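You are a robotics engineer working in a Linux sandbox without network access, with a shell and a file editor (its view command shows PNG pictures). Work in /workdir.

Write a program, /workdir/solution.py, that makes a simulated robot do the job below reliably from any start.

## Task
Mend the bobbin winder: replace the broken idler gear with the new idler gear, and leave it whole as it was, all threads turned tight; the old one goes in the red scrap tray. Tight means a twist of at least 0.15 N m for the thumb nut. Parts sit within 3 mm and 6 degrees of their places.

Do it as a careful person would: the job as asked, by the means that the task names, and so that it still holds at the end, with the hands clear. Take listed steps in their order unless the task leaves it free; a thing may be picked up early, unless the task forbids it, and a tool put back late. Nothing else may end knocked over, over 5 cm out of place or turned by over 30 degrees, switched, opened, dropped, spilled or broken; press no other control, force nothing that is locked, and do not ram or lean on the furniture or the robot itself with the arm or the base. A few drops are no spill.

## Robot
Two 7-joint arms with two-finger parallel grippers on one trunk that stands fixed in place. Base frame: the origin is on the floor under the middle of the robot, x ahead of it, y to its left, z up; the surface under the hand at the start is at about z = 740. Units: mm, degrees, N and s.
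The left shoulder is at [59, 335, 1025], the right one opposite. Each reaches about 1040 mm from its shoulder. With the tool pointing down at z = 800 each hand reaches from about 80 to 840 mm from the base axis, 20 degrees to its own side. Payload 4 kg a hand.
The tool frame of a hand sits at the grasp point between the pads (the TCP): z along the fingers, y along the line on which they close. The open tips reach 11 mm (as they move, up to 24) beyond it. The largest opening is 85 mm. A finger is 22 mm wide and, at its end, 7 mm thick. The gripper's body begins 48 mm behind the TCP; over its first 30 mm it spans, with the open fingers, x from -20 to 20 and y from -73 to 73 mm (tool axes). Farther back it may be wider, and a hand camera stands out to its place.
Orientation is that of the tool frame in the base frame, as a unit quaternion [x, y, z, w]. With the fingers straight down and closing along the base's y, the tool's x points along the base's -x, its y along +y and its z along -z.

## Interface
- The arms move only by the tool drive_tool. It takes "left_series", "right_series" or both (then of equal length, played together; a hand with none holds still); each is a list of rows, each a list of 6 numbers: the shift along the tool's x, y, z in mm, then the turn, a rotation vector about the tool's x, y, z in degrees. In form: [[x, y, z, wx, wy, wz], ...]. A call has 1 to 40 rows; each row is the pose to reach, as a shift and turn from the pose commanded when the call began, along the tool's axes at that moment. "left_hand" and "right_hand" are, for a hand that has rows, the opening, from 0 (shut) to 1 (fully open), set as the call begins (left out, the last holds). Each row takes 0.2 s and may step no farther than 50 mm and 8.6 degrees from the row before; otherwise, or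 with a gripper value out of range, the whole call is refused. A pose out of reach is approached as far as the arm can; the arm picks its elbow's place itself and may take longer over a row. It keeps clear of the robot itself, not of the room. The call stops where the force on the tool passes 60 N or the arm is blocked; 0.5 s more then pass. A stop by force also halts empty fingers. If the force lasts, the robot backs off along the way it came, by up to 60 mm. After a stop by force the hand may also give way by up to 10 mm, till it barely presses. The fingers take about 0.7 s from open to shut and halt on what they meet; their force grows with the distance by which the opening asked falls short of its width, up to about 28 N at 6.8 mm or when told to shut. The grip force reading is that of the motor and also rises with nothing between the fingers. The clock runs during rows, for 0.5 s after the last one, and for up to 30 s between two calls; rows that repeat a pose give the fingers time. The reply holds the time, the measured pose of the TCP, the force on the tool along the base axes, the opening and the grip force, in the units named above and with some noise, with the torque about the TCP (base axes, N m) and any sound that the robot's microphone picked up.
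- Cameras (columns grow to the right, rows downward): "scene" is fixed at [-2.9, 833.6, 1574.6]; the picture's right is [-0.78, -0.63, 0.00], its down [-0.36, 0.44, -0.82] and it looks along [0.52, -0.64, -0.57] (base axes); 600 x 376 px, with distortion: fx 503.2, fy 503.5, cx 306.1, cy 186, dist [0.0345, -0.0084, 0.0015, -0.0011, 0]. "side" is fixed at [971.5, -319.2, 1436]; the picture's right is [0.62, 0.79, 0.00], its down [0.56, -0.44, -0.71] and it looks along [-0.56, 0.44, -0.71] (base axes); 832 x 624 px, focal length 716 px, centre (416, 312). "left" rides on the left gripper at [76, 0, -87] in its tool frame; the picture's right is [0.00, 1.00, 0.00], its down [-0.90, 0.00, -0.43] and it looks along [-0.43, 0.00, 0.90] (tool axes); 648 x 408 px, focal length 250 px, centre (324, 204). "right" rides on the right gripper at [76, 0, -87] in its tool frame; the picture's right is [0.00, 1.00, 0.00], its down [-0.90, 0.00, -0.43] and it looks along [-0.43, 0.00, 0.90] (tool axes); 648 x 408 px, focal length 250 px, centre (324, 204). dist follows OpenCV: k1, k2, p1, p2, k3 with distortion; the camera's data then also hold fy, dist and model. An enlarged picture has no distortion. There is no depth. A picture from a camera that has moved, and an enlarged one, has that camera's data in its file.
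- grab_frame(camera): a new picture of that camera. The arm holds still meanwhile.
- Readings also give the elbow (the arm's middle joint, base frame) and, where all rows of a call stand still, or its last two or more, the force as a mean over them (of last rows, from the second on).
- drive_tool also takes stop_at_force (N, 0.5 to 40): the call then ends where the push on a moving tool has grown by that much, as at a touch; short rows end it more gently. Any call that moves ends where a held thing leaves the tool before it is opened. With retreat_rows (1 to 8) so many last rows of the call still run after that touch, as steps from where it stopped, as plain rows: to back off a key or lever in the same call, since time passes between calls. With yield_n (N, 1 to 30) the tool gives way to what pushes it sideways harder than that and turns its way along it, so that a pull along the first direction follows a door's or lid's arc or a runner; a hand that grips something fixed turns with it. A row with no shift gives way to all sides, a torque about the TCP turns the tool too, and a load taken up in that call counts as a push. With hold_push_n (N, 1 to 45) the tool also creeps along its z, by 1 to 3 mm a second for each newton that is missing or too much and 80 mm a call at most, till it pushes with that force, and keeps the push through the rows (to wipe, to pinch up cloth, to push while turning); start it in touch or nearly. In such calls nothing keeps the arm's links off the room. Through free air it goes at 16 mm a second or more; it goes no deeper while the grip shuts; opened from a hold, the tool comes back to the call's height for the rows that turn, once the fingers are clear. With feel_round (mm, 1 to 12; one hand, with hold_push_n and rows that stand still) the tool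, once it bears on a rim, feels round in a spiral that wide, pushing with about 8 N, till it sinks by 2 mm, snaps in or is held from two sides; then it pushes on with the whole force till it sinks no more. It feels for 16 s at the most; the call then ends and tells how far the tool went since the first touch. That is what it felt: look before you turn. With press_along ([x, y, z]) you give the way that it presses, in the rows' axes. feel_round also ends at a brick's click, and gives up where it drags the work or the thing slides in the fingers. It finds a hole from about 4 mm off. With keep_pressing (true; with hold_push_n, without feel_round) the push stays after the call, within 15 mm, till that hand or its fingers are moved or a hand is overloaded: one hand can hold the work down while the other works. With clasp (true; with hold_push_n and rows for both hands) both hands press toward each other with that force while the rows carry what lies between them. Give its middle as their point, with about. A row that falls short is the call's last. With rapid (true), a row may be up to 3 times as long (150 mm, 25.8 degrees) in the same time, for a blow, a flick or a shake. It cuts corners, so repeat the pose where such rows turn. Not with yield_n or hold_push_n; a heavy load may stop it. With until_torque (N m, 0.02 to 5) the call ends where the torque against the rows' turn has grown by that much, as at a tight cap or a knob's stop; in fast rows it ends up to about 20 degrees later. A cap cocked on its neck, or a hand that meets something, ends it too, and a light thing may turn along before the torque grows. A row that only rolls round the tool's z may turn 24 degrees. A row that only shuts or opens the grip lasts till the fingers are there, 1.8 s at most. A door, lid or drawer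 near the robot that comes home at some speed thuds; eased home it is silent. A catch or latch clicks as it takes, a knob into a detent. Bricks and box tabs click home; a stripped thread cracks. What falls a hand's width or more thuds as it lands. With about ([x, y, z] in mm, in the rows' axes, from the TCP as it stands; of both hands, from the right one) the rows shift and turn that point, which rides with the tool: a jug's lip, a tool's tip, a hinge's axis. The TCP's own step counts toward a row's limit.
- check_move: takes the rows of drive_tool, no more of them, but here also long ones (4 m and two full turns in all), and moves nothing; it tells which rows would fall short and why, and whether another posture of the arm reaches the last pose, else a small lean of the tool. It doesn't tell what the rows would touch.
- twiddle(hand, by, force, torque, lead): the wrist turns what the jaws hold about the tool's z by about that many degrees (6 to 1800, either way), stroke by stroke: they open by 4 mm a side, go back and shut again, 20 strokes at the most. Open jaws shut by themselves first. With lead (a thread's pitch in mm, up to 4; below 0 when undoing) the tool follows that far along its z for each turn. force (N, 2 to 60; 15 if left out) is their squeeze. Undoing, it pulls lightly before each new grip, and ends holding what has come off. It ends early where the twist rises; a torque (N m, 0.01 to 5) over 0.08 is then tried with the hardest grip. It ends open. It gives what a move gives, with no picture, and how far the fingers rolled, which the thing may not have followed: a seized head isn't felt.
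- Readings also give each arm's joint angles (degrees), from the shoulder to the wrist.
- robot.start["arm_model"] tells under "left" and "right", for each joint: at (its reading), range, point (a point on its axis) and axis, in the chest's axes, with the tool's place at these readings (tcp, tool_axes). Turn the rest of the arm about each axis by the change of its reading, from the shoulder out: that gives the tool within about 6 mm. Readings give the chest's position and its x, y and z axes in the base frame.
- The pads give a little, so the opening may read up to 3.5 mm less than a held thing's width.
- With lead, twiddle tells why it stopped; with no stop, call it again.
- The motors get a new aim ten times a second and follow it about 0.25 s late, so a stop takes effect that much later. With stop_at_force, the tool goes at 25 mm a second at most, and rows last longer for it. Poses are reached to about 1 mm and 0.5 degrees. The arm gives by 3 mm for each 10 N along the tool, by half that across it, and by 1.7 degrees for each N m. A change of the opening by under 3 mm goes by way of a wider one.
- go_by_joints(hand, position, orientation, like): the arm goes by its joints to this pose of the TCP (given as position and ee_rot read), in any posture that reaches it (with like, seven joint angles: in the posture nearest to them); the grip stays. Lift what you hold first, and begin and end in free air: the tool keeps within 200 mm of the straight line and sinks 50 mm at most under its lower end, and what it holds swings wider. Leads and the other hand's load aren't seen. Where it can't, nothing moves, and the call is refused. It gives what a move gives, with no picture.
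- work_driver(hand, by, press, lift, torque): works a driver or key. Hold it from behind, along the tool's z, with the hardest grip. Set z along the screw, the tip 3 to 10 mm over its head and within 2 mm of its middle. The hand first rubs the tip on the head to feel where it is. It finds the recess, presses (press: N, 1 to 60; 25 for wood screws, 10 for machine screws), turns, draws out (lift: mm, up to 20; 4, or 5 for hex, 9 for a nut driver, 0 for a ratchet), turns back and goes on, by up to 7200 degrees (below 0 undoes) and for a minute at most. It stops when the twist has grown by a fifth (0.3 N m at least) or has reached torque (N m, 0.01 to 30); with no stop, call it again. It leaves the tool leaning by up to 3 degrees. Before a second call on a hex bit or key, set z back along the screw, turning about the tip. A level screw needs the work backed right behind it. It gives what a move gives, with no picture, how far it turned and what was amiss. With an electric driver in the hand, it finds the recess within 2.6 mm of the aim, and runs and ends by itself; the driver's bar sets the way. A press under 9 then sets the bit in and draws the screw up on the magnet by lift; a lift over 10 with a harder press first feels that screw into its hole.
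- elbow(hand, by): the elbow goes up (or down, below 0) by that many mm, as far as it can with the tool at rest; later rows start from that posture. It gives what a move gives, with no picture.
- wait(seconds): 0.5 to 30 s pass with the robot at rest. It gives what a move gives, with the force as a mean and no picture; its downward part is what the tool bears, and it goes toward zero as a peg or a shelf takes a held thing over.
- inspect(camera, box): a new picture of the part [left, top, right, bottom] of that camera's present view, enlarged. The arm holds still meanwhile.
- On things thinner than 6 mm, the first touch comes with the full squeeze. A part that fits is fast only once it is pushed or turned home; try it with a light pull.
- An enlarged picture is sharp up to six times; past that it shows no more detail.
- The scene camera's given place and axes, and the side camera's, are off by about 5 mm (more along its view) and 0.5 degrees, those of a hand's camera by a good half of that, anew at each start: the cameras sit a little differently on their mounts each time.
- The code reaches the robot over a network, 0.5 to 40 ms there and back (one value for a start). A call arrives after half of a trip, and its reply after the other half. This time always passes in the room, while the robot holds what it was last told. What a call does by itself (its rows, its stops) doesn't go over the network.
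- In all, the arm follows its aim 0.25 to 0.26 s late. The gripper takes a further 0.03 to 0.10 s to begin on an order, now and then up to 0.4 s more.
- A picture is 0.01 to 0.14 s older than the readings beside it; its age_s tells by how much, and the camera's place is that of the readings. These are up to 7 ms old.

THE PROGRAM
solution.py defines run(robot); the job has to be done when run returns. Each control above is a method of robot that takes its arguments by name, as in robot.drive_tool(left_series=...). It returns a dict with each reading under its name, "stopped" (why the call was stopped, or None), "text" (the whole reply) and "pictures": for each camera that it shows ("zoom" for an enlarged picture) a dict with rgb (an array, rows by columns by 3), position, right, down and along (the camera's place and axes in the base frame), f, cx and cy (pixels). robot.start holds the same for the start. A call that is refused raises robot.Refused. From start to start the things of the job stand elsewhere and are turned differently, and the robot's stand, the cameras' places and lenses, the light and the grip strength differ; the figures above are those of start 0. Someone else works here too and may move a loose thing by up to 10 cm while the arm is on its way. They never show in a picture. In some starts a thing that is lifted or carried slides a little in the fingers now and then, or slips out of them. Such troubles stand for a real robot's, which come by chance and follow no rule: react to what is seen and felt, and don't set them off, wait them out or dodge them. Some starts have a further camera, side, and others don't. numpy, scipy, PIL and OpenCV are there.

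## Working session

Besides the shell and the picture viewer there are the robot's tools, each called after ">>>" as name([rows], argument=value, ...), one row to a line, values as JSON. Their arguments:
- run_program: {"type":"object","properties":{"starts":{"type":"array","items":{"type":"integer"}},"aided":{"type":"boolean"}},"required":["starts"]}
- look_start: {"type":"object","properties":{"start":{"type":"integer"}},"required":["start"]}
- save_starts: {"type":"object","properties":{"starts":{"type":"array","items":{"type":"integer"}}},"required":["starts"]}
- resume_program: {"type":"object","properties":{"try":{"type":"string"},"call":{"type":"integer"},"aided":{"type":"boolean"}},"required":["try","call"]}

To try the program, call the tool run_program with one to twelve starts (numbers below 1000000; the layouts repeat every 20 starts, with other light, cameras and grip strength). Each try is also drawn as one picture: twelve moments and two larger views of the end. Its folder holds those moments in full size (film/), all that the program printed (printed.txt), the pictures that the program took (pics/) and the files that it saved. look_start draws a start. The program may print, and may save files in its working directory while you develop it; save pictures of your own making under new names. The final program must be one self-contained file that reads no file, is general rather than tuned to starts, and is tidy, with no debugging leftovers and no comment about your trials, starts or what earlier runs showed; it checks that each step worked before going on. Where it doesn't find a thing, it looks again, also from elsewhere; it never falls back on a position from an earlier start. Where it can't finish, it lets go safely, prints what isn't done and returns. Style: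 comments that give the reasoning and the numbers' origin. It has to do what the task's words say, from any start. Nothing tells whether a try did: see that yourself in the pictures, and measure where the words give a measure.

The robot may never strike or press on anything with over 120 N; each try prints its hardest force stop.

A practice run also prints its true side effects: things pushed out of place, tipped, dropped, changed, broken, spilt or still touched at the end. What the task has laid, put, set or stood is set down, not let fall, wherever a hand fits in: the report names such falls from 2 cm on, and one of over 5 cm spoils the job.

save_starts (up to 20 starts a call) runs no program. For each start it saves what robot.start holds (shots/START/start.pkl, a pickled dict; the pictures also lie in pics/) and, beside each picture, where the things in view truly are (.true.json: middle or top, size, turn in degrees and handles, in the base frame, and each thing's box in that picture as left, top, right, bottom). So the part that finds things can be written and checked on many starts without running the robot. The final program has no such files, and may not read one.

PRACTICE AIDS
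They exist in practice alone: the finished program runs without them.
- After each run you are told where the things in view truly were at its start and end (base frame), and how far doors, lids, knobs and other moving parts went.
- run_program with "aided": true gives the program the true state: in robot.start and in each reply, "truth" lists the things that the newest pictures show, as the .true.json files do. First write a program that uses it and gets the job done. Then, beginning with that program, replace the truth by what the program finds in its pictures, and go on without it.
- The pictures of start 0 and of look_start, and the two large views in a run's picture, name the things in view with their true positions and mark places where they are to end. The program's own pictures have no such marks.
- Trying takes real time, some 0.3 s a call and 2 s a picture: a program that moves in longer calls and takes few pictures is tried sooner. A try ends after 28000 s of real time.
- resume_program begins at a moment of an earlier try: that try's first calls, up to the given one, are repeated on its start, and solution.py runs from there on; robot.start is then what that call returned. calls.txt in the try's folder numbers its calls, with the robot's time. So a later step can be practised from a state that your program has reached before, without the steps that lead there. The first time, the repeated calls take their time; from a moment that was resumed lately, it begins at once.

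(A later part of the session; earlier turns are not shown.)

```bash
cd /workdir; cat src/d_bench.py
```

```text
# ---------------------------------------------------------------- the things on the table

# The table seen from above, in cells of 2 mm.
CELL, CORNER = 2., np.array([0., -600.])
CELLS = (grid(np.arange(550), np.arange(750)) * CELL + CORNER).reshape(550, 750, 2)
# The fingers open by this much more than what they grip: 4.5 mm on each side.
GAP = 9
# At a greater slant the wrist would come within a hand's width of the table.
STEEPEST = 62


def cells_of(points):
    return np.clip(np.round((points[..., :2] - CORNER) / CELL), 0, np.array(CELLS.shape[:2]) - 1).astype(np.int32)


def rested(pose, shape, height):
    """The pose, moved up or down till the shape's lowest point is at that height."""
    return shift(z=height - apply(pose, shape.points)[:, 2].min()) @ pose


def strain(slant):
    """What a slant of the hand costs, in the degrees by which a part may lie off upright to spare it."""
    return slant ** 2 / 120 + 20 * np.maximum(slant - STEEPEST, 0)


class Thing:
    """Something to keep track of. Its pose is kept relative to what carries it.

    Each kind has a shape, and an area: the mm2 of its colour that show from above.
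    """

    period = 180      # the turn after which it looks the same
    sure = .5         # the share of its outline that has to be found
    rest = np.eye(4)  # how it lies on a flat surface

    def __init__(self, name, colour):
        self.name, self.colour = name, colour
        self.carrier = self.local = None
        self.astray = False

    @property
    def bulk(self):
        """What of it stands in the hand's way."""
        return self.shape

    @property
    def pose(self):
        """Where it is, or was last known to be if it is astray; None till it is first found."""
        if self.carrier is None:
            return self.local
        return None if self.carrier.pose is None else self.carrier.pose @ self.local

    def put(self, pose, carrier=None):
        self.carrier, self.astray = carrier, False
        self.local = pose if carrier is None else inv(carrier.pose) @ pose

    def twists(self, pose):
        """A pose, then the same turned by up to 6.4 degrees: half the pitch of a gear's teeth."""
        return [moved_to(turn(z=angle) @ pose, pose[:3, 3])
                for angle in (0, 3.2, -3.2, 6.4, -6.4) if abs(angle) < self.period / 2]


class Bed(Thing):
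    shape, area = BED, 12000


class Tray(Thing):
    shape, bulk, area = TRAY, HOLLOW, 9800


class Part(Thing):
    """A part of the winder, with its seat on the bed. Each kind has these besides:

    pin: the top of what it slides onto; yaw: the tool's on the bed when it holds the part there;
    tips: the height over its underside down to which the fingers reach;
    handles: middle and width of what it can be held by, the usual one first;
    mark: middle and radius of the patch of colour by which it is searched for after a fall;
    lies: the attitudes in which it may be let go on the table, on its way to lying upright.
    """

    lies = [turn(y=angle) @ turn(z=spin) for angle, spin in grid(range(0, 91, 10), range(0, 360, 15))]

    def __init__(self, name, colour, seat):
        super().__init__(name, colour)
        self.seat, self.mark_colour, self.rough = seat, colour, self.shape
        self.round = self.period < 180
        self.width = self.handles[0][1]
        self.open = self.width + GAP
        # The room to leave under it when it is carried, in case it slides and tips in the fingers.
        self.sag = 13 + .15 * self.shape.radius
        # Whether it has left its seat yet, and whether the hand has it in other than the usual way.
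        self.taken = self.awkward = False

    def attitudes(self):
        """Ways in which it may have come to lie; a round part's differ only by their axis."""
        ways = Rotation.random(150 if self.round else 1200, random_state=0)
        return [turn(*way) for way in ways.as_rotvec(degrees=True)]

    def twins(self, pose):
        """A pose and those that its outline is easily mistaken for."""
        return [pose]

    def off_rest(self, pose):
        return angle_between(pose[2, :3], self.rest[2, :3])

    def levelled(self, pose):
        """A pose, tipped to lie at rest."""
        return moved_to(turn(z=heading(pose)) @ self.rest, pose[:3, 3])

    def usual_grip(self, yaw, lean=0., higher=0.):
        """The tool's pose on the part. A lean dips one corner of the 22 mm wide fingertips."""
        tips = self.tips + higher + 11 * abs(math.sin(math.radians(lean)))
        return downward((0, 0, tips), yaw, lean) @ shift(z=-fingertips(self.width))

    def usual_grips(self):
        """Those by which it can go on its pin, as (cost, pose): deep and upright is best."""
        options = grid(range(0, 360, 10) if self.round else (self.yaw,), span(24, 8), (0, 3, 6, 9))
        grips = [(2 * abs(lean) + 8 * higher, self.usual_grip(yaw, lean, higher)) for yaw, lean, higher in options]
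        return [(cost, grip) for cost, grip in grips if grip[2, 3] - fingertips(self.width) < self.handles[0][0][2] + 2]

    def other_grips(self, middle, width):
        """All grips across a handle as the part now lies, costed by how well it could be laid down from them."""
        grips = []
        for yaw, lean in grid(range(0, 360, 15), range(-170, 181, 10)):
            centred = downward(middle, yaw, lean)
            steep = slant(self.pose @ centred)
            if steep > STEEPEST:
                continue
            for aside, depth in grid((0, -5, 5), (7, 3)):
                grip = centred @ shift(aside, 0, depth - fingertips(width))
                x, y, z = apply(inv(grip), self.shape.skin).T
                # Nothing wider than the handle may come between the pads, and nothing at all up by the links.
                reach = fingertips(width) + 1 - z
                if not ((abs(x) < 12) & (reach > 0) & (abs(y) > width / 2 + 1.5) | (abs(x) < 21) & (reach > 42)).any():
                    cost = abs(aside) - 2 * depth + strain(steep) + self.landings(grip, width + GAP).min()
                    grips.append((cost, grip))
        return grips

    def landings(self, grip, opening):
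        """What each of its lies costs from a grip: for being off upright, for a fall and for the hand's slant."""
        ups = np.array(self.lies)[:, 2, :3]
        hand = apply(grip, np.vstack([hand_shape(round(opening)).points, HOUSING.points]))
        fall = np.maximum((self.shape.points @ ups.T).min(0) + .5 - (hand @ ups.T).min(0), 0)
        return angle_between(ups, self.rest[2, :3]) + 8 * fall + strain(angle_between(ups, -grip[:3, 2]))


class Crank(Part):
    """Its hub is gripped with the knob away from the camera. Laid down, it tips onto the end of its arm."""

    shape, area, period, sure, rest = CRANK, 600, 360, .45, turn(x=31.7)
    pin, yaw, tips = 65, 270, 5
    handles, mark = (((0, 0, 11), 22), ((0, -36, 40), 16)), ((0, -36, 36), 8)
    lies = [turn(x=angle) for angle in (31.7, 24, 16, 8, 0)] + [turn(y=90), turn(y=-90)]

    def __init__(self):
        super().__init__('crank', 'pale', shift(DRIVE, 0, 56))
        self.mark_colour = 'brown'


class Plate(Part):
    shape, area, period = PLATE, 4400, 360
    pin, yaw, tips = 72, 180, -8
    handles, mark = [((x, 0, 4), 26) for x in (0, 45, -45)], ((0, 0, 4), 13)
    lies = [turn(y=angle) for angle in (0, 7, -7)]

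    def attitudes(self):
        """It is too long to stand up, and the same from below."""
        return [turn(z=yaw) @ turn(y=pitch) @ turn(x=roll)
                for yaw, pitch, roll in grid(range(0, 180, 6), span(24, 8), span(50, 25))]

    def twins(self, pose):
        return [pose, pose @ turn(z=180)]


class Nut(Part):
    shape, area, period = NUT, 550, 3
    pin, yaw, tips = 66, 270, 1.5
    handles, mark = (((0, 0, 9), 23),), ((0, 0, 9), 11)

    def twins(self, pose):
        return [pose, pose @ shift(z=18.9) @ turn(x=180)]


class Gear(Part):
    shape, area, period = GEAR, 1400, TOOTH
    pin, yaw, tips = 39.5, 180, 11
    handles, mark = (((0, 0, 16), 22), ((0, 0, 5), 44)), ((0, 0, 8), 16)

    def __init__(self, name, colour, sure):
        super().__init__(name, colour, shift(PIN, 0, BED_TOP))
        self.sure, self.rough = sure, ROUGH_GEAR

    def twins(self, pose):
        return [way @ turn(z=TOOTH * k / 4) for way in (pose, pose @ shift(z=10) @ turn(x=180)) for k in range(4)]


class Bench:
    """What is where, and how to find it in a picture."""

    def __init__(self, arm, camera):
        self.arm, self.camera = arm, camera
        # The rough height that the task gives, till it is felt.
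        self.table = 740.
        self.leaflet = np.zeros(CELLS.shape[:2], np.float32)
        self.bed, self.tray, self.dish = Bed('winder', 'teal'), Tray('red tray', 'red'), Tray('blue dish', 'blue')
        self.crank, self.plate = Crank(), Plate('bridge plate', 'pale', shift(-1, 0, 46))
        self.nuts = [Nut('thumb nut', 'dark', shift(x, 0, 54)) for x in STUDS]
        # The broken gear lacks some teeth, so less of its outline can be found.
        self.old, self.new = Gear('broken gear', 'orange', .35), Gear('new gear', 'pale', .45)
        self.things = [self.bed, self.tray, self.dish, self.crank, self.plate, *self.nuts, self.old, self.new]
        for part in (self.crank, self.plate, *self.nuts, self.old):
            part.carrier, part.local = self.bed, part.seat

    def known(self, *but):
        return [thing for thing in self.things if thing not in but and thing.pose is not None and not thing.astray]

    def laden(self, thing):
        """A thing's shape with the parts that it carries, which hide some of its outline."""
        riders = [Solid(apply(part.local, solid.points)) for part in self.things if part.carrier is thing
                  for solid in part.shape.solids]
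        return Shape(thing.shape.solids + riders, thing.shape.rims) if riders else thing.shape

    def others(self, thing):
        return [(other.shape, other.pose) for other in self.known(thing) if other.carrier is not thing]

    def heights(self, margin, *but):
        """How high things stand in each cell or within the margin of it; held things left out."""
        bodies = [apply(thing.pose, solid.points) for thing in self.known(*but) if thing.carrier is not self.arm
                  for solid in thing.bulk.solids]
        top = np.zeros_like(self.leaflet)
        for body in sorted(bodies, key=lambda points: points[:, 2].max()):
            cv2.fillConvexPoly(top, cv2.convexHull(cells_of(body)[:, ::-1].copy()), body[:, 2].max() - self.table)
        kernel = np.ones((2 * round(margin / CELL) + 1,) * 2, np.uint8)
        return cv2.dilate(np.maximum(top, self.leaflet), kernel) + self.table

    def from_above(self, view, mask, height):
        """A mask of a picture, laid out in cells as if all it shows were at that height."""
        pixels, _ = view.project(np.dstack([CELLS, np.full(CELLS.shape[:2], self.table + height)]))
        return view.sample(mask.astype(np.float32), np.clip(pixels, -9, 9999)) > .5

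    def explained(self, view, things):
        """The pixels of some things. A part may lie on the bed's slab or in a tray, so these stay open to view."""
        return view.covered([(thing.pose, solid) for thing in things
                             for solid in thing.shape.solids[0 if isinstance(thing, Part) else 1:]])

    def map_leaflet(self, view):
        """Note the room taken by the leaflet: a big white sheet that leans back at 57 degrees."""
        sheet = self.from_above(view, view.colour('pale') & ~self.explained(view, self.known()), 0)
        # It stands at the back; white things behind the camera are walls.
        sheet[CELLS[..., 0] < view.pose[0, 3] + 100] = False
        self.leaflet[:] = 0
        _, labels, stats, _ = cv2.connectedComponentsWithStats(sheet.astype(np.uint8))
        for label in np.flatnonzero(stats[1:, cv2.CC_STAT_AREA] * CELL ** 2 > 12000) + 1:
            foot = np.where(labels == label, CELLS[..., 0], 1e4).min(0)
            # The fingers hide its corners, so it is taken as 50 mm wider on each side.
            foot = minimum_filter1d(foot, round(100 / CELL))
            self.leaflet = np.maximum(self.leaflet, np.clip((CELLS[..., 0] - foot) * 1.55, 0, 270), dtype=np.float32)

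    def blobs(self, thing, view):
        """Where there are patches of a thing's colour and about its size, the likeliest first."""
        others = [other for other in self.known(thing) if other.carrier is not thing]
        mask = view.colour(thing.colour) & ~self.explained(view, others)
        patch = self.from_above(view, mask, 12) & (self.leaflet < 30)
        # The plate cuts the bed's colour in two, so patches near each other are joined.
        reach = np.ones((2 * round(thing.shape.radius / 8 / CELL) + 1,) * 2, np.uint8)
        count, labels = cv2.connectedComponents(cv2.dilate(patch.astype(np.uint8), reach))
        share = np.bincount(labels[patch], minlength=count) * CELL ** 2 / thing.area
        likely = sorted(np.flatnonzero((share > .2) & (share < 3)), key=lambda label: abs(math.log(share[label])))
        return [CELLS[patch & (labels == label)].mean(0) for label in likely[:4]]

    def support(self, place, thing):
        """What a thing would lie on at a place (None for the table), and at what height."""
        for other, half, height in ((self.bed, (95, 48), BED_TOP), (self.tray, (50, 40), TRAY_FLOOR),
                                    (self.dish, (50, 40), TRAY_FLOOR)):
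            if other in self.known(thing) and (abs(apply(inv(other.pose), (*place, 0))[:2]) < half).all():
                return other, self.table + height
        return None, self.table

    def look_at(self, shape, pose, slack):
        """An enlarged picture of a shape and that many mm round it."""
        points = apply(pose, shape.points)
        return self.camera.look((points[::3, None] + grid((-slack, slack), (-slack, slack), (0,))).reshape(-1, 3))

    def spot(self, thing, view):
        """Look closer at each patch of a thing's colour till its outline fits. True if it does."""
        gap = np.clip(thing.shape.radius / 30, .6, 2.5)
        shifts = grid(span(12.5 * gap, gap), span(12.5 * gap, gap), (0,))
        for place in self.blobs(thing, view):
            carrier, height = self.support(place, thing)
            centred = thing.rest @ shift(*-thing.shape.middle)
            guesses = [rested(shift(*place) @ turn(z=yaw) @ centred, thing.shape, height)
                       for yaw in np.arange(0, thing.period, 3.3)]
            size = thing.shape.radius + 12.5 * gap
            close = self.camera.look(grid((-size, size), (-size, size), (0,)) + (*place, height + 10))
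            pose, share = locate(close, self.laden(thing), guesses, shifts, FAR_OFF, self.others(thing))
            if share > thing.sure:
                pose = rested(pose, thing.shape, height)
                if thing is self.bed:
                    pose = self.right_way_round(close, pose)
                thing.put(pose, carrier)
                return True
        return False

    def right_way_round(self, view, pose):
        """The bed's outline fits both ways; the big drive gear covers the teal at one end only."""
        teal = view.colour('teal').astype(np.float32)
        face = np.vstack([ring(radius, 32, DRIVE) for radius in (20, 24)])
        face = face[face[:, 0] < DRIVE - 5]

        def bare(way):
            return view.sample(teal, view.project(apply(way, face))[0][None]).mean()
        DEV.note('   brass', bare(pose), bare(pose @ turn(z=180)))  #DEV
        return min((pose, pose @ turn(z=180)), key=bare)

    def marks(self, part, views, near):
        """Places round a point on which the views agree as a patch like the part's mark, the likeliest first."""
        step, radius = 3., part.mark[1]
        sides = span(240, step) + near[0], span(240, step) + near[1], np.arange(-18, 100, step) + self.table
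        cells, seen = grid(*sides).reshape(len(sides[0]), -1, 3), []
        # The bed's steel and brass pass for pale and orange.
        similar = [other for other in self.known(part) if other.colour == part.mark_colour
                   or other is self.bed and part.mark_colour in ('pale', 'orange')]
        for view in views:
            # The part may well lie on or before such a thing, so there its colour still counts a little.
            mask = (view.colour(part.mark_colour) * (1 - .6 * self.explained(view, similar))).astype(np.float32)
            seen.append(view.sample(mask, np.clip(view.project(cells)[0], -9, 9999)))
        # One view may miss it, behind the fingers or the winder.
        seen = np.sort(seen, 0)
        agreed = (.7 * seen[-2] + .3 * seen[0]).reshape([len(side) for side in sides])
        patch = gaussian_filter(agreed, .6 * radius / step) - gaussian_filter(agreed, 1.5 * radius / step)
        cells = cells.reshape(*patch.shape, 3)
        peaks = (patch == maximum_filter(patch, int(2 * radius / step) + 1)) & (patch > .03)
        # What falls seldom rolls farther than 150 mm.
        places = cells[peaks][np.argsort(-patch[peaks] / (1 + (norm(cells[peaks] - near, axis=1) / 150) ** 2))]
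        return [place for place in places if 0 < place[2] - self.table < 85 and self.leaflet[tuple(cells_of(place))] < 20]

    def tumbled(self, part, views, place):
        """Fit a part that may lie any way up to views of its mark at a place. True if it fits."""
        others, middle, random = self.others(part), shift(*part.shape.middle), np.random.default_rng(0)
        poses = [shift(*place) @ attitude @ inv(shift(*part.mark[0])) for attitude in part.attitudes()]
        corners = np.array([(0, 0, 0), (0, 0, 22), part.handles[-1][0]])
        # From coarse to fine: keep the best few distinct poses, and try small turns of each next.
        for gap, keep, spread in ((3, 24, 7), (1.6, 10, 3), (1, 6, 0)):
            shifts = grid(*[span(2 * gap if part.round and gap == 3 else gap, gap)] * 3)
            best = []
            for _, pose in sorted((vote(views, part.rough, pose, shifts, [], 1.8 if part.round else .6 * gap)
                                   for pose in poses), key=lambda found: -found[0]):
                if len(best) < keep and all(abs(apply(pose, corners) - apply(other, corners)).max() > 2 * gap
                                            for other in best):
                    best.append(pose)
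            poses = best + [pose @ middle @ turn(*random.normal(0, spread, 3)) @ inv(middle)
                            for pose in best for _ in range(9)]
        fits = [refine(views, part.shape, twin, TUMBLED, others, reaches=(2, 1.5, 1.5, 1, .6, .4))
                for pose in best for twin in part.twins(pose)]
        fits = sorted((fit for fit in fits if self.possible(part, fit[0])), key=lambda fit: -fit[1])
        DEV.tumbled(self, part, views, place, fits)  #DEV
        if not fits or fits[0][1] < part.sure - .08:
            return False
        pose = fits[0][0]
        carrier, height = self.support(pose[:2, 3], part)
        if part.off_rest(pose) < 5:
            pose = part.levelled(pose)
            if apart(pose, rested(pose, part.shape, height)) < 2.5:
                pose = rested(pose, part.shape, height)
        part.put(pose, carrier)
        return True

    def possible(self, part, pose):
        """Whether a pose keeps a part out of the table, the bed's slab and the other parts."""
        points = apply(pose, part.shape.skin)
        bodies = [(self.bed.pose, BED.solids[0])] + [(other.pose, other.shape.solids[0]) for other in self.known(part)
                                                     if isinstance(other, Part)]
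        depths = [-solid.outside(apply(inv(place), points)).max(1).min() for place, solid in bodies]
        return points[:, 2].min() > self.table - 2 and max(depths) < 3.5

    def check(self, thing, slack=6.):
        """Measure a thing anew if it is within slack mm of where it was. True if it is."""
        view = self.look_at(thing.shape, thing.pose, slack + 3)
        shifts = grid(span(slack, slack / 11), span(slack, slack / 11), (0,))
        pose, share = locate(view, self.laden(thing), thing.twists(thing.pose), shifts, RESTING, self.others(thing))
        if share > thing.sure:
            thing.put(pose, thing.carrier)
        return share > thing.sure

    def height_on_pin(self, part):
        """How far over its seat a part stands on its pin, as seen; None if it isn't there."""
        seat = self.bed.pose @ part.seat
        view = self.look_at(part.shape, seat, 8)
        # The holes leave a part some 0.4 mm of play on its pin.
        pose, share = locate(view, part.shape, part.twists(seat), grid((0,), (0,), np.arange(-1, 14, .7)),
                             (.3, .3, 5, 0, 0, 5), self.others(part))
        if share < part.sure:
            return None
        part.put(pose, self.bed)
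        return pose[2, 3] - seat[2, 3]

    def measure_grip(self, part):
        """Measure how a part sits in the fingers that have just shut on it.

        One picture hardly tells a shift along the line of sight, but the part's height is known.
        """
        view, axes = self.look_at(part.shape, part.pose, 6), self.arm.pose[:3, :3]
        pose, share = locate(view, part.shape, part.twists(part.pose), grid(span(3, .5), span(1, .5), (0,)) @ axes.T,
                             (2, 1, .1, .1, .2, 5), [], axes)
        DEV.note('   gripped at', part.name, 'share', share, 'change', as_row(inv(self.arm.pose) @ pose @ inv(part.local)), 'local', DEV.pose(inv(self.arm.pose) @ pose)); DEV.truth(part.name.split()[-1])  #DEV
        if share > part.sure:
            part.put(pose, self.arm)

    def has_slid(self, part):
        """Whether a part has slid in the fingers; if so its new place there is measured.

        Between flat pads it can only shift along the tool's x and z and turn about its y.
        """
        view, tool = self.look_at(part.shape, part.pose, 12), self.arm.pose
        axes, pads = tool[:3, :3], tool @ shift(z=fingertips(self.arm.opening) - 6)
        _, before = refine([view], part.shape, part.pose, (.3, .3, .3, .3, .5, 1), [], axes, reaches=(.6, .4))
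        guesses = [pads @ turn(y=angle) @ inv(pads) @ part.pose for angle in sorted(span(24, 4), key=abs)]
        shifts = grid(span(6, .75), (0,), np.arange(-2, 16, .75)) @ axes.T
        pose, share = locate(view, part.shape, guesses, shifts, (1, .3, 3, .3, 3, 1), [], axes)
        (old, scale), (new, _) = (view.project(apply(way, part.shape.points)) for way in (part.pose, pose))
        DEV.note('   in hand', part.name, 'moved', (norm(new - old, axis=1) * scale).max(), 'before', before, 'share', share, 'change', as_row(inv(pads) @ pose @ inv(part.pose) @ pads)); DEV.truth(part.name.split()[-1])  #DEV
        # A fit scatters along the line of sight, so only what moves in the picture counts.
        slid = share > max(part.sure, before + .1) and (norm(new - old, axis=1) * scale).max() > 1.8
        if slid:
            part.put(pose, self.arm)
        return slid
```

```bash
cd /workdir; head -330 src/e_job.py
```

```text
# ---------------------------------------------------------------- the job

# From 370 mm over the table the camera sees all that the arm can reach. The joint angles are
# the elbow-up posture there, and the right arm waits beside its shoulder, out of the way.
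OVERVIEW, OVERVIEW_JOINTS = downward((400, 130, 1110), 0), (3, 14, -37, 82, 9, 87, 140)
RIGHT_REST, RIGHT_JOINTS = downward((330, -420, 1130), -90), (-17, 10, 0, 92, 0, 80, 100)
LOOKOUTS = [OVERVIEW, downward((400, 130, 1110), 180), downward((400, 380, 1080), 90), downward((440, -60, 1050), 90)]
# From this far back a part lies in the middle of the picture, clear of the fingers.
BACK = 45.
# A nut rides on its thread's start 6 mm over its seat: six turns of 1 mm pitch, or 12 strokes.
THREAD, STROKE, STROKES = 6., 180., 12
# Well over the 0.15 N m that the task asks for, and under what makes the pads slip on a nut.
TIGHT = .27
# A touch. The loose winder starts to slide at 5 N, so guarded moves stop short of that.
TOUCH = 3.


class Job:
    def __init__(self, robot):
        self.arm, self.right = Arm(robot, 'left'), Arm(robot, 'right')
        self.camera = Camera(robot, self.arm)
        self.bench = Bench(self.arm, self.camera)
        self.front = None
        # Poses that the hand has failed to get to in the present step, and is not to try again.
        self.failed = []

    def steps(self):
        bench = self.bench
        first, second = bench.nuts
        return [('find the things', self.survey),
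                ('take off the crank', lambda: self.transfer(bench.crank, self.put_aside)),
                ('take off the first nut', lambda: self.transfer(first, self.put_aside)),
                ('take off the second nut', lambda: self.transfer(second, self.put_aside)),
                ('take off the bridge plate', lambda: self.transfer(bench.plate, self.put_aside)),
                ('put the broken gear in the tray', lambda: self.transfer(bench.old, self.scrap)),
                ('fit the new gear', lambda: self.transfer(bench.new, self.mount)),
                ('put the bridge plate back', lambda: self.transfer(bench.plate, self.mount)),
                ('put the first nut back', lambda: self.transfer(first, self.mount)),
                ('turn the first nut tight', lambda: self.persist(first, self.tighten, 4)),
                ('put the second nut back', lambda: self.transfer(second, self.mount)),
                ('turn the second nut tight', lambda: self.persist(second, self.tighten, 4)),
                ('put the crank back', lambda: self.transfer(bench.crank, self.mount))]

    def persist(self, part, attempt, tries):
        """Repeat an attempt with a part till it goes through, each time from wherever the part then is."""
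        arm = self.arm
        self.failed.clear()
        for _ in range(tries):
            try:
                return attempt(part)
            except Trouble as trouble:
                print(f'{trouble}; going on from there')
                DEV.note('TROUBLE', trouble); DEV.truth(part.name.split()[-1])  #DEV
                if not self.held:
                    back = arm.aim @ shift(z=-25)
                    arm.follow([back, shift(z=35) @ back], step=15, pause=3, opening=arm.opening + GAP)
                    part.astray = True
        raise Stuck(f'the {part.name} is still not right after {tries} attempts')

    def transfer(self, part, deliver):
        """Bring a part to its place. One that has fallen askew is first laid down the right way up."""
        def attempt(part):
            if self.held is not part:
                self.take(part)
            (self.put_aside if part.awkward else deliver)(part)
        self.persist(part, attempt, 14)

    # ---- getting about

    @property
    def held(self):
        return next((thing for thing in self.bench.things if thing.carrier is self.arm), None)

    def load(self, opening):
        """Points on the hand and on what it holds, in tool axes."""
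        points = [hand_shape(round(opening)).skin, HOUSING.skin]
        if self.held:
            points.append(apply(self.held.local, self.held.shape.skin))
        return np.vstack(points)

    @staticmethod
    def clearance(pose, points, heights):
        points = apply(pose, points)
        return (points[:, 2] - heights[tuple(cells_of(points).T)]).min()

    def travel(self, goal, opening=None):
        """Go to a pose over all that is in the way; a part is carried low and gently."""
        arm, start = self.arm, self.arm.aim
        margin = self.held.sag if self.held else 20
        pace = dict(step=25, swing=8) if self.held else dict(step=45, swing=20, rapid=True)
        way = [start, *arm.between(start, goal, pace['step'], pace['swing'])]
        heights, points = self.bench.heights(margin), self.load(max(arm.opening, opening or 0))
        least = np.array([pose[2, 3] + margin - self.clearance(pose, points, heights) for pose in way])
        # The arm lags and cuts corners, so it rises a row early and sinks a row late.
        least = maximum_filter1d(least, 3)
        way = [shift(z=max(0, z - pose[2, 3])) @ pose for pose, z in zip(way, least)] + [goal]
        way = [pose for last, pose in zip([start, *way], way) if not np.allclose(last, pose, atol=1e-3)]
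        DEV.note('  travel', DEV.pose(goal), len(way), 'top', max(p[2, 3] for p in way + [goal]))  #DEV
        # Two still rows let the arm come to rest.
        stopped = arm.follow([*way, goal, goal], opening=opening, **pace)
        self.check_grip()
        if stopped or apart(arm.pose, goal) > 8:
            self.failed += [goal, goal @ shift(z=BACK)]
            raise Trouble(f'the hand fell short of its goal ({stopped})')

    def check_grip(self):
        part = self.held
        # Nothing that the fingers hold is thinner than the plate's 8 mm.
        if part and self.arm.opening < 5:
            part.put(part.pose)
            raise Trouble(f'the {part.name} has left the fingers')

    def choose(self, options, opening, margins, *but):
        """The cheapest of some (cost, tool pose) that is in reach and has the widest of the margins round it."""
        options = [pose for _, pose in sorted(options, key=lambda option: option[0])
                   if self.arm.reaches(pose) and self.arm.reaches(pose @ shift(z=-BACK))]
        points = self.load(opening)
        for margin in margins:
            heights = self.bench.heights(margin, *but)
            for pose in options:
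                if self.clearance(pose, points, heights) < -.5 or any(alike(pose, bad, 50, 10) for bad in self.failed):
                    continue
                if slant(pose) < 35 or self.arm.manages(pose):
                    DEV.note('   chose', DEV.pose(pose), 'margin', margin)  #DEV
                    return pose
                self.failed.append(pose)
        return None

    def swing(self, pose):
        """A small cost for turning the hand to a pose and for nearing the last joint's stop."""
        yaw = self.arm.yaw(pose)
        return .05 * abs(yaw - self.arm.yaw(self.arm.pose)) + .03 * abs(yaw - self.arm.easy_yaw(pose[:3, 3]))

    # ---- finding things

    def survey(self):
        """Find the things, measure the table's height and the camera's mount, and find them better."""
        self.right.unwind(RIGHT_REST, RIGHT_JOINTS)
        self.arm.unwind(OVERVIEW, OVERVIEW_JOINTS)
        self.camera.balance()
        loose = self.bench.tray, self.bench.dish, self.bench.new
        self.scan(self.bench.bed, *loose)
        self.touch_table()
        self.calibrate()
        self.travel(OVERVIEW)
        self.scan(*loose)

    def scan(self, *things):
        bench = self.bench
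        view = self.camera.look()
        bench.map_leaflet(view)
        missing = [thing for thing in things if not bench.spot(thing, view)]
        for thing in missing:
            self.find(thing)
        # The floor has the table's colour, so nothing is laid nearer than something already stands.
        self.front = min(apply(thing.pose, thing.shape.points)[:, 0].min() for thing in bench.known())
        DEV.note('survey', [(t.name, DEV.pose(t.pose)) for t in (bench.bed, bench.tray, bench.dish, bench.new)], 'front', self.front); DEV.truth('bed', 'tray', 'dish', 'idler')  #DEV

    def places_near(self, here):
        """Places on the table round a point, with a cost that grows with the distance."""
        return [(.2 * norm(place - here), place) for place in grid(span(240, 20), span(240, 20)) + here
                if place[0] > self.front + 25]

    def touch_table(self):
        """Feel the table's height with the shut fingertips, on a bare spot near the winder."""
        arm, bench = self.arm, self.bench
        spots = [(cost, (*place, bench.table + fingertips(0))) for cost, place in self.places_near(bench.bed.pose[:2, 3])]
        pose = self.choose([(cost, downward(spot, arm.easy_yaw(spot) - 100)) for cost, spot in spots], 0, (30, 20))
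        if pose is None:
            return
        self.travel(shift(z=20) @ pose, 0)
        if not arm.rise(-40, step=2, stop_at_force=TOUCH):
            raise Stuck("the table isn't felt at its height")
        bench.table = arm.pose[2, 3] - fingertips(0)
        DEV.note('table', bench.table)  #DEV
        for thing in (bench.bed, bench.tray, bench.dish, bench.new):
            thing.put(rested(thing.pose, thing.shape, bench.table))

    def find(self, thing):
        """Search for a thing that stands upright, first from where the hand is and then from elsewhere."""
        for lookout in (None, *LOOKOUTS):
            if lookout is not None:
                if alike(lookout, self.arm.pose, 10, 10):
                    continue
                self.travel(lookout)
            if self.bench.spot(thing, self.camera.look()):
                return
        raise Trouble(f"the {thing.name} isn't to be seen")

    def circle(self, place, backs, look):
        """Pictures of a place with the open hand turned three ways, from the first distance that will do."""
        arm, views = self.arm, []
        axis = np.cross(arm.outward(place), (0, 0, 1))
        for side in (-110, 0, 110):
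            options = [(lean + rank, shift(*place) @ turn(*axis * lean)
                        @ downward((0, 0, 0), arm.easy_yaw(place) + side + more) @ shift(-10, 0, -back))
                       for lean in (0, 15, 30) for rank, back in enumerate(backs) for more in (0, -20, 20)]
            pose = self.choose(options, FULL_OPENING, (20,))
            if pose is not None:
                self.travel(pose, FULL_OPENING)
                views.append(look())
        return views if len(views) > 1 else []

    def hunt(self, part):
        """Search for a part that may have fallen and lie any way up: where it was last, then round about."""
        bench, last = self.bench, part.pose[:2, 3]
        part.astray = True
        size = part.shape.radius + norm(part.shape.middle - part.mark[0]) + 10
        for away in ((0, 0), (0, 200), (0, -200), (-160, 0), (200, 0)):
            near = np.r_[last + away, bench.table + 30]
            wide = self.circle(near, (130, 160, 100), self.camera.look)
            places = bench.marks(part, wide, near) if wide else []
            DEV.marks(bench, part, wide, near, places)  #DEV
            for place in places[:3]:
                box = grid(*[(-size, size)] * 3) + place
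                close = self.circle(place, (90, 110, 130), lambda: self.camera.look(box))
                if close and bench.tumbled(part, close, place):
                    return
        raise Stuck(f'the {part.name} is nowhere to be seen')

    def calibrate(self):
        """Measure how the camera sits on the hand, from views of the bed with the hand turned three ways."""
        bench, bed = self.bench, self.bench.bed
        # The plate's top edge lies 32 mm over the bed's, which tells the camera's tilt from its shift.
        rough = bench.laden(bed)
        fine = Shape(rough.solids, [(apply(bench.plate.seat, PLATE.rims[0][0]), 1)])
        for _ in range(3):
            views = self.circle(apply(bed.pose, (0, 0, BED_TOP)), (120, 150, 180), lambda: bench.look_at(BED, bed.pose, 12))
            if views:
                # The mount is off by some 3 mm and 0.3 degrees, says the robot's description.
                # The teal edge can't be mistaken for another, so it is fitted first, from far off.
                pose, _ = refine(views, rough, bed.pose, RESTING, bench.others(bed),
                                 mount=(4, 4, 4, 0, 0, 0), reaches=(16, 12, 8, 5, 3, 2))
                pose, share = refine(views, fine, pose, RESTING, bench.others(bed),
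                                     mount=(3, 3, 3, .3, .3, .3), reaches=(2, 1.5, 1, .6, .4))
                DEV.note('calibrated', len(views), DEV.pose(pose), 'share', share, 'mount', as_row(self.camera.error))  #DEV
                if share > bed.sure:
                    bed.put(pose)
                    return
            self.camera.error = np.eye(4)
            self.travel(OVERVIEW)
            self.find(bed)
        raise Stuck("the camera's mount can't be measured")

    def sight(self, thing, **options):
        """Make sure where a thing is. False if it had to be searched for."""
        if self.bench.check(thing, **options):
            return True
        self.find(thing)
        return False

    # ---- taking parts

    def on_pin(self, part):
        if part.carrier is not self.bench.bed:
            return False
        off = inv(part.seat) @ part.local
        return (norm(off[:2, 3]) < 2.5 and off[2, 3] < 15 and angle_between(off[2, :3], (0, 0, 1)) < 10
                and (part.round or abs(heading(off)) < 10))

    def grip_on_bed(self, part):
        """The tool's pose for a part on its pin. A nut is met where it will be once it is free."""
        bench = self.bench
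        seat = bench.bed.pose @ part.seat @ shift(z=THREAD if part in bench.nuts else 0)
        place = apply(seat, (0, 0, part.tips + fingertips(part.width)))
        return downward(place, heading(bench.bed.pose if part.round else seat) + part.yaw)

    def grip_on_table(self, part):
        """The tool's pose for a loose part and the part's width there; the usual grip if that can be had."""
        def pick(grips, width, margins):
            poses = [(cost, part.pose @ grip) for cost, grip in grips]
            return self.choose([(cost + self.swing(pose), pose) for cost, pose in poses], width + GAP, margins, part)

        pose = pick(part.usual_grips(), part.width, (10, 4, 2)) if part.off_rest(part.pose) < 1 else None
        part.awkward = pose is None
        if not part.awkward:
            return pose, part.width
        grips = [(pick(part.other_grips(middle, width), width, (8, 3)), width) for middle, width in part.handles]
        grips = [(pose, width) for pose, width in grips if pose is not None]
        DEV.note('   other grips', [(w, DEV.pose(p), as_row(inv(part.pose) @ p).round().tolist(), round(part.landings(inv(part.pose) @ p, w + GAP).min())) for p, w in grips], 'failed', len(self.failed))  #DEV
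        if not grips:
            raise Stuck(f'the {part.name} lies where the fingers have no room')
        return min(grips, key=lambda grip: part.landings(inv(part.pose) @ grip[0], grip[1] + GAP).min())

    def approach(self, part):
        """Bring the open hand over a part and measure where it is; returns the grip's pose and width."""
        bench = self.bench
        if part.astray and norm((part.pose - bench.bed.pose @ part.seat)[:2, 3]) < 10:
            # Lost from over its pin, it has most likely dropped back on that.
            part.put(bench.bed.pose @ part.seat, bench.bed)
        for _ in range(5):
            if part.astray:
                self.hunt(part)
            if self.on_pin(part):
                self.travel(self.grip_on_bed(part) @ shift(z=-BACK), part.open)
                if self.sight(bench.bed):
                    if bench.height_on_pin(part) is not None:
                        self.note_seat(part)
                        return self.grip_on_bed(part), part.width
                    part.astray = True
            else:
                (aim, width), believed = self.grip_on_table(part), part.pose
                self.travel(aim @ shift(z=-BACK), width + GAP)
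                # What lies askew may not show from here, but it has just been measured from three sides.
                if bench.check(part) or part.awkward:
                    change = shift(*(part.pose - believed)[:3, 3]) if part.round else part.pose @ inv(believed)
                    return change @ aim, width
                part.astray = not bench.spot(part, self.camera.look())
        raise Trouble(f"the {part.name} doesn't stay where it is seen")

    def note_seat(self, part):
        """The crank is to go back turned as it was at first, and the new gear's teeth where the old were."""
        bench = self.bench
        if part in (bench.crank, bench.old) and not part.taken:
            part.seat = moved_to(part.local, part.seat[:3, 3])
            bench.new.seat = bench.old.seat
        part.taken, part.awkward = True, False

    def reach_for(self, grip):
        """Put the open fingers round a part, stopping if they meet anything."""
        arm = self.arm
        if not arm.follow([grip @ shift(z=-30), grip], step=5, stop_at_force=2 * TOUCH):
            arm.settle(grip)
        elif apart(arm.pose, grip) < 3.5:
            # That is deep enough; the tips have met what the part lies on.
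            arm.rise(1.5)
        else:
            self.failed.append(grip)
```

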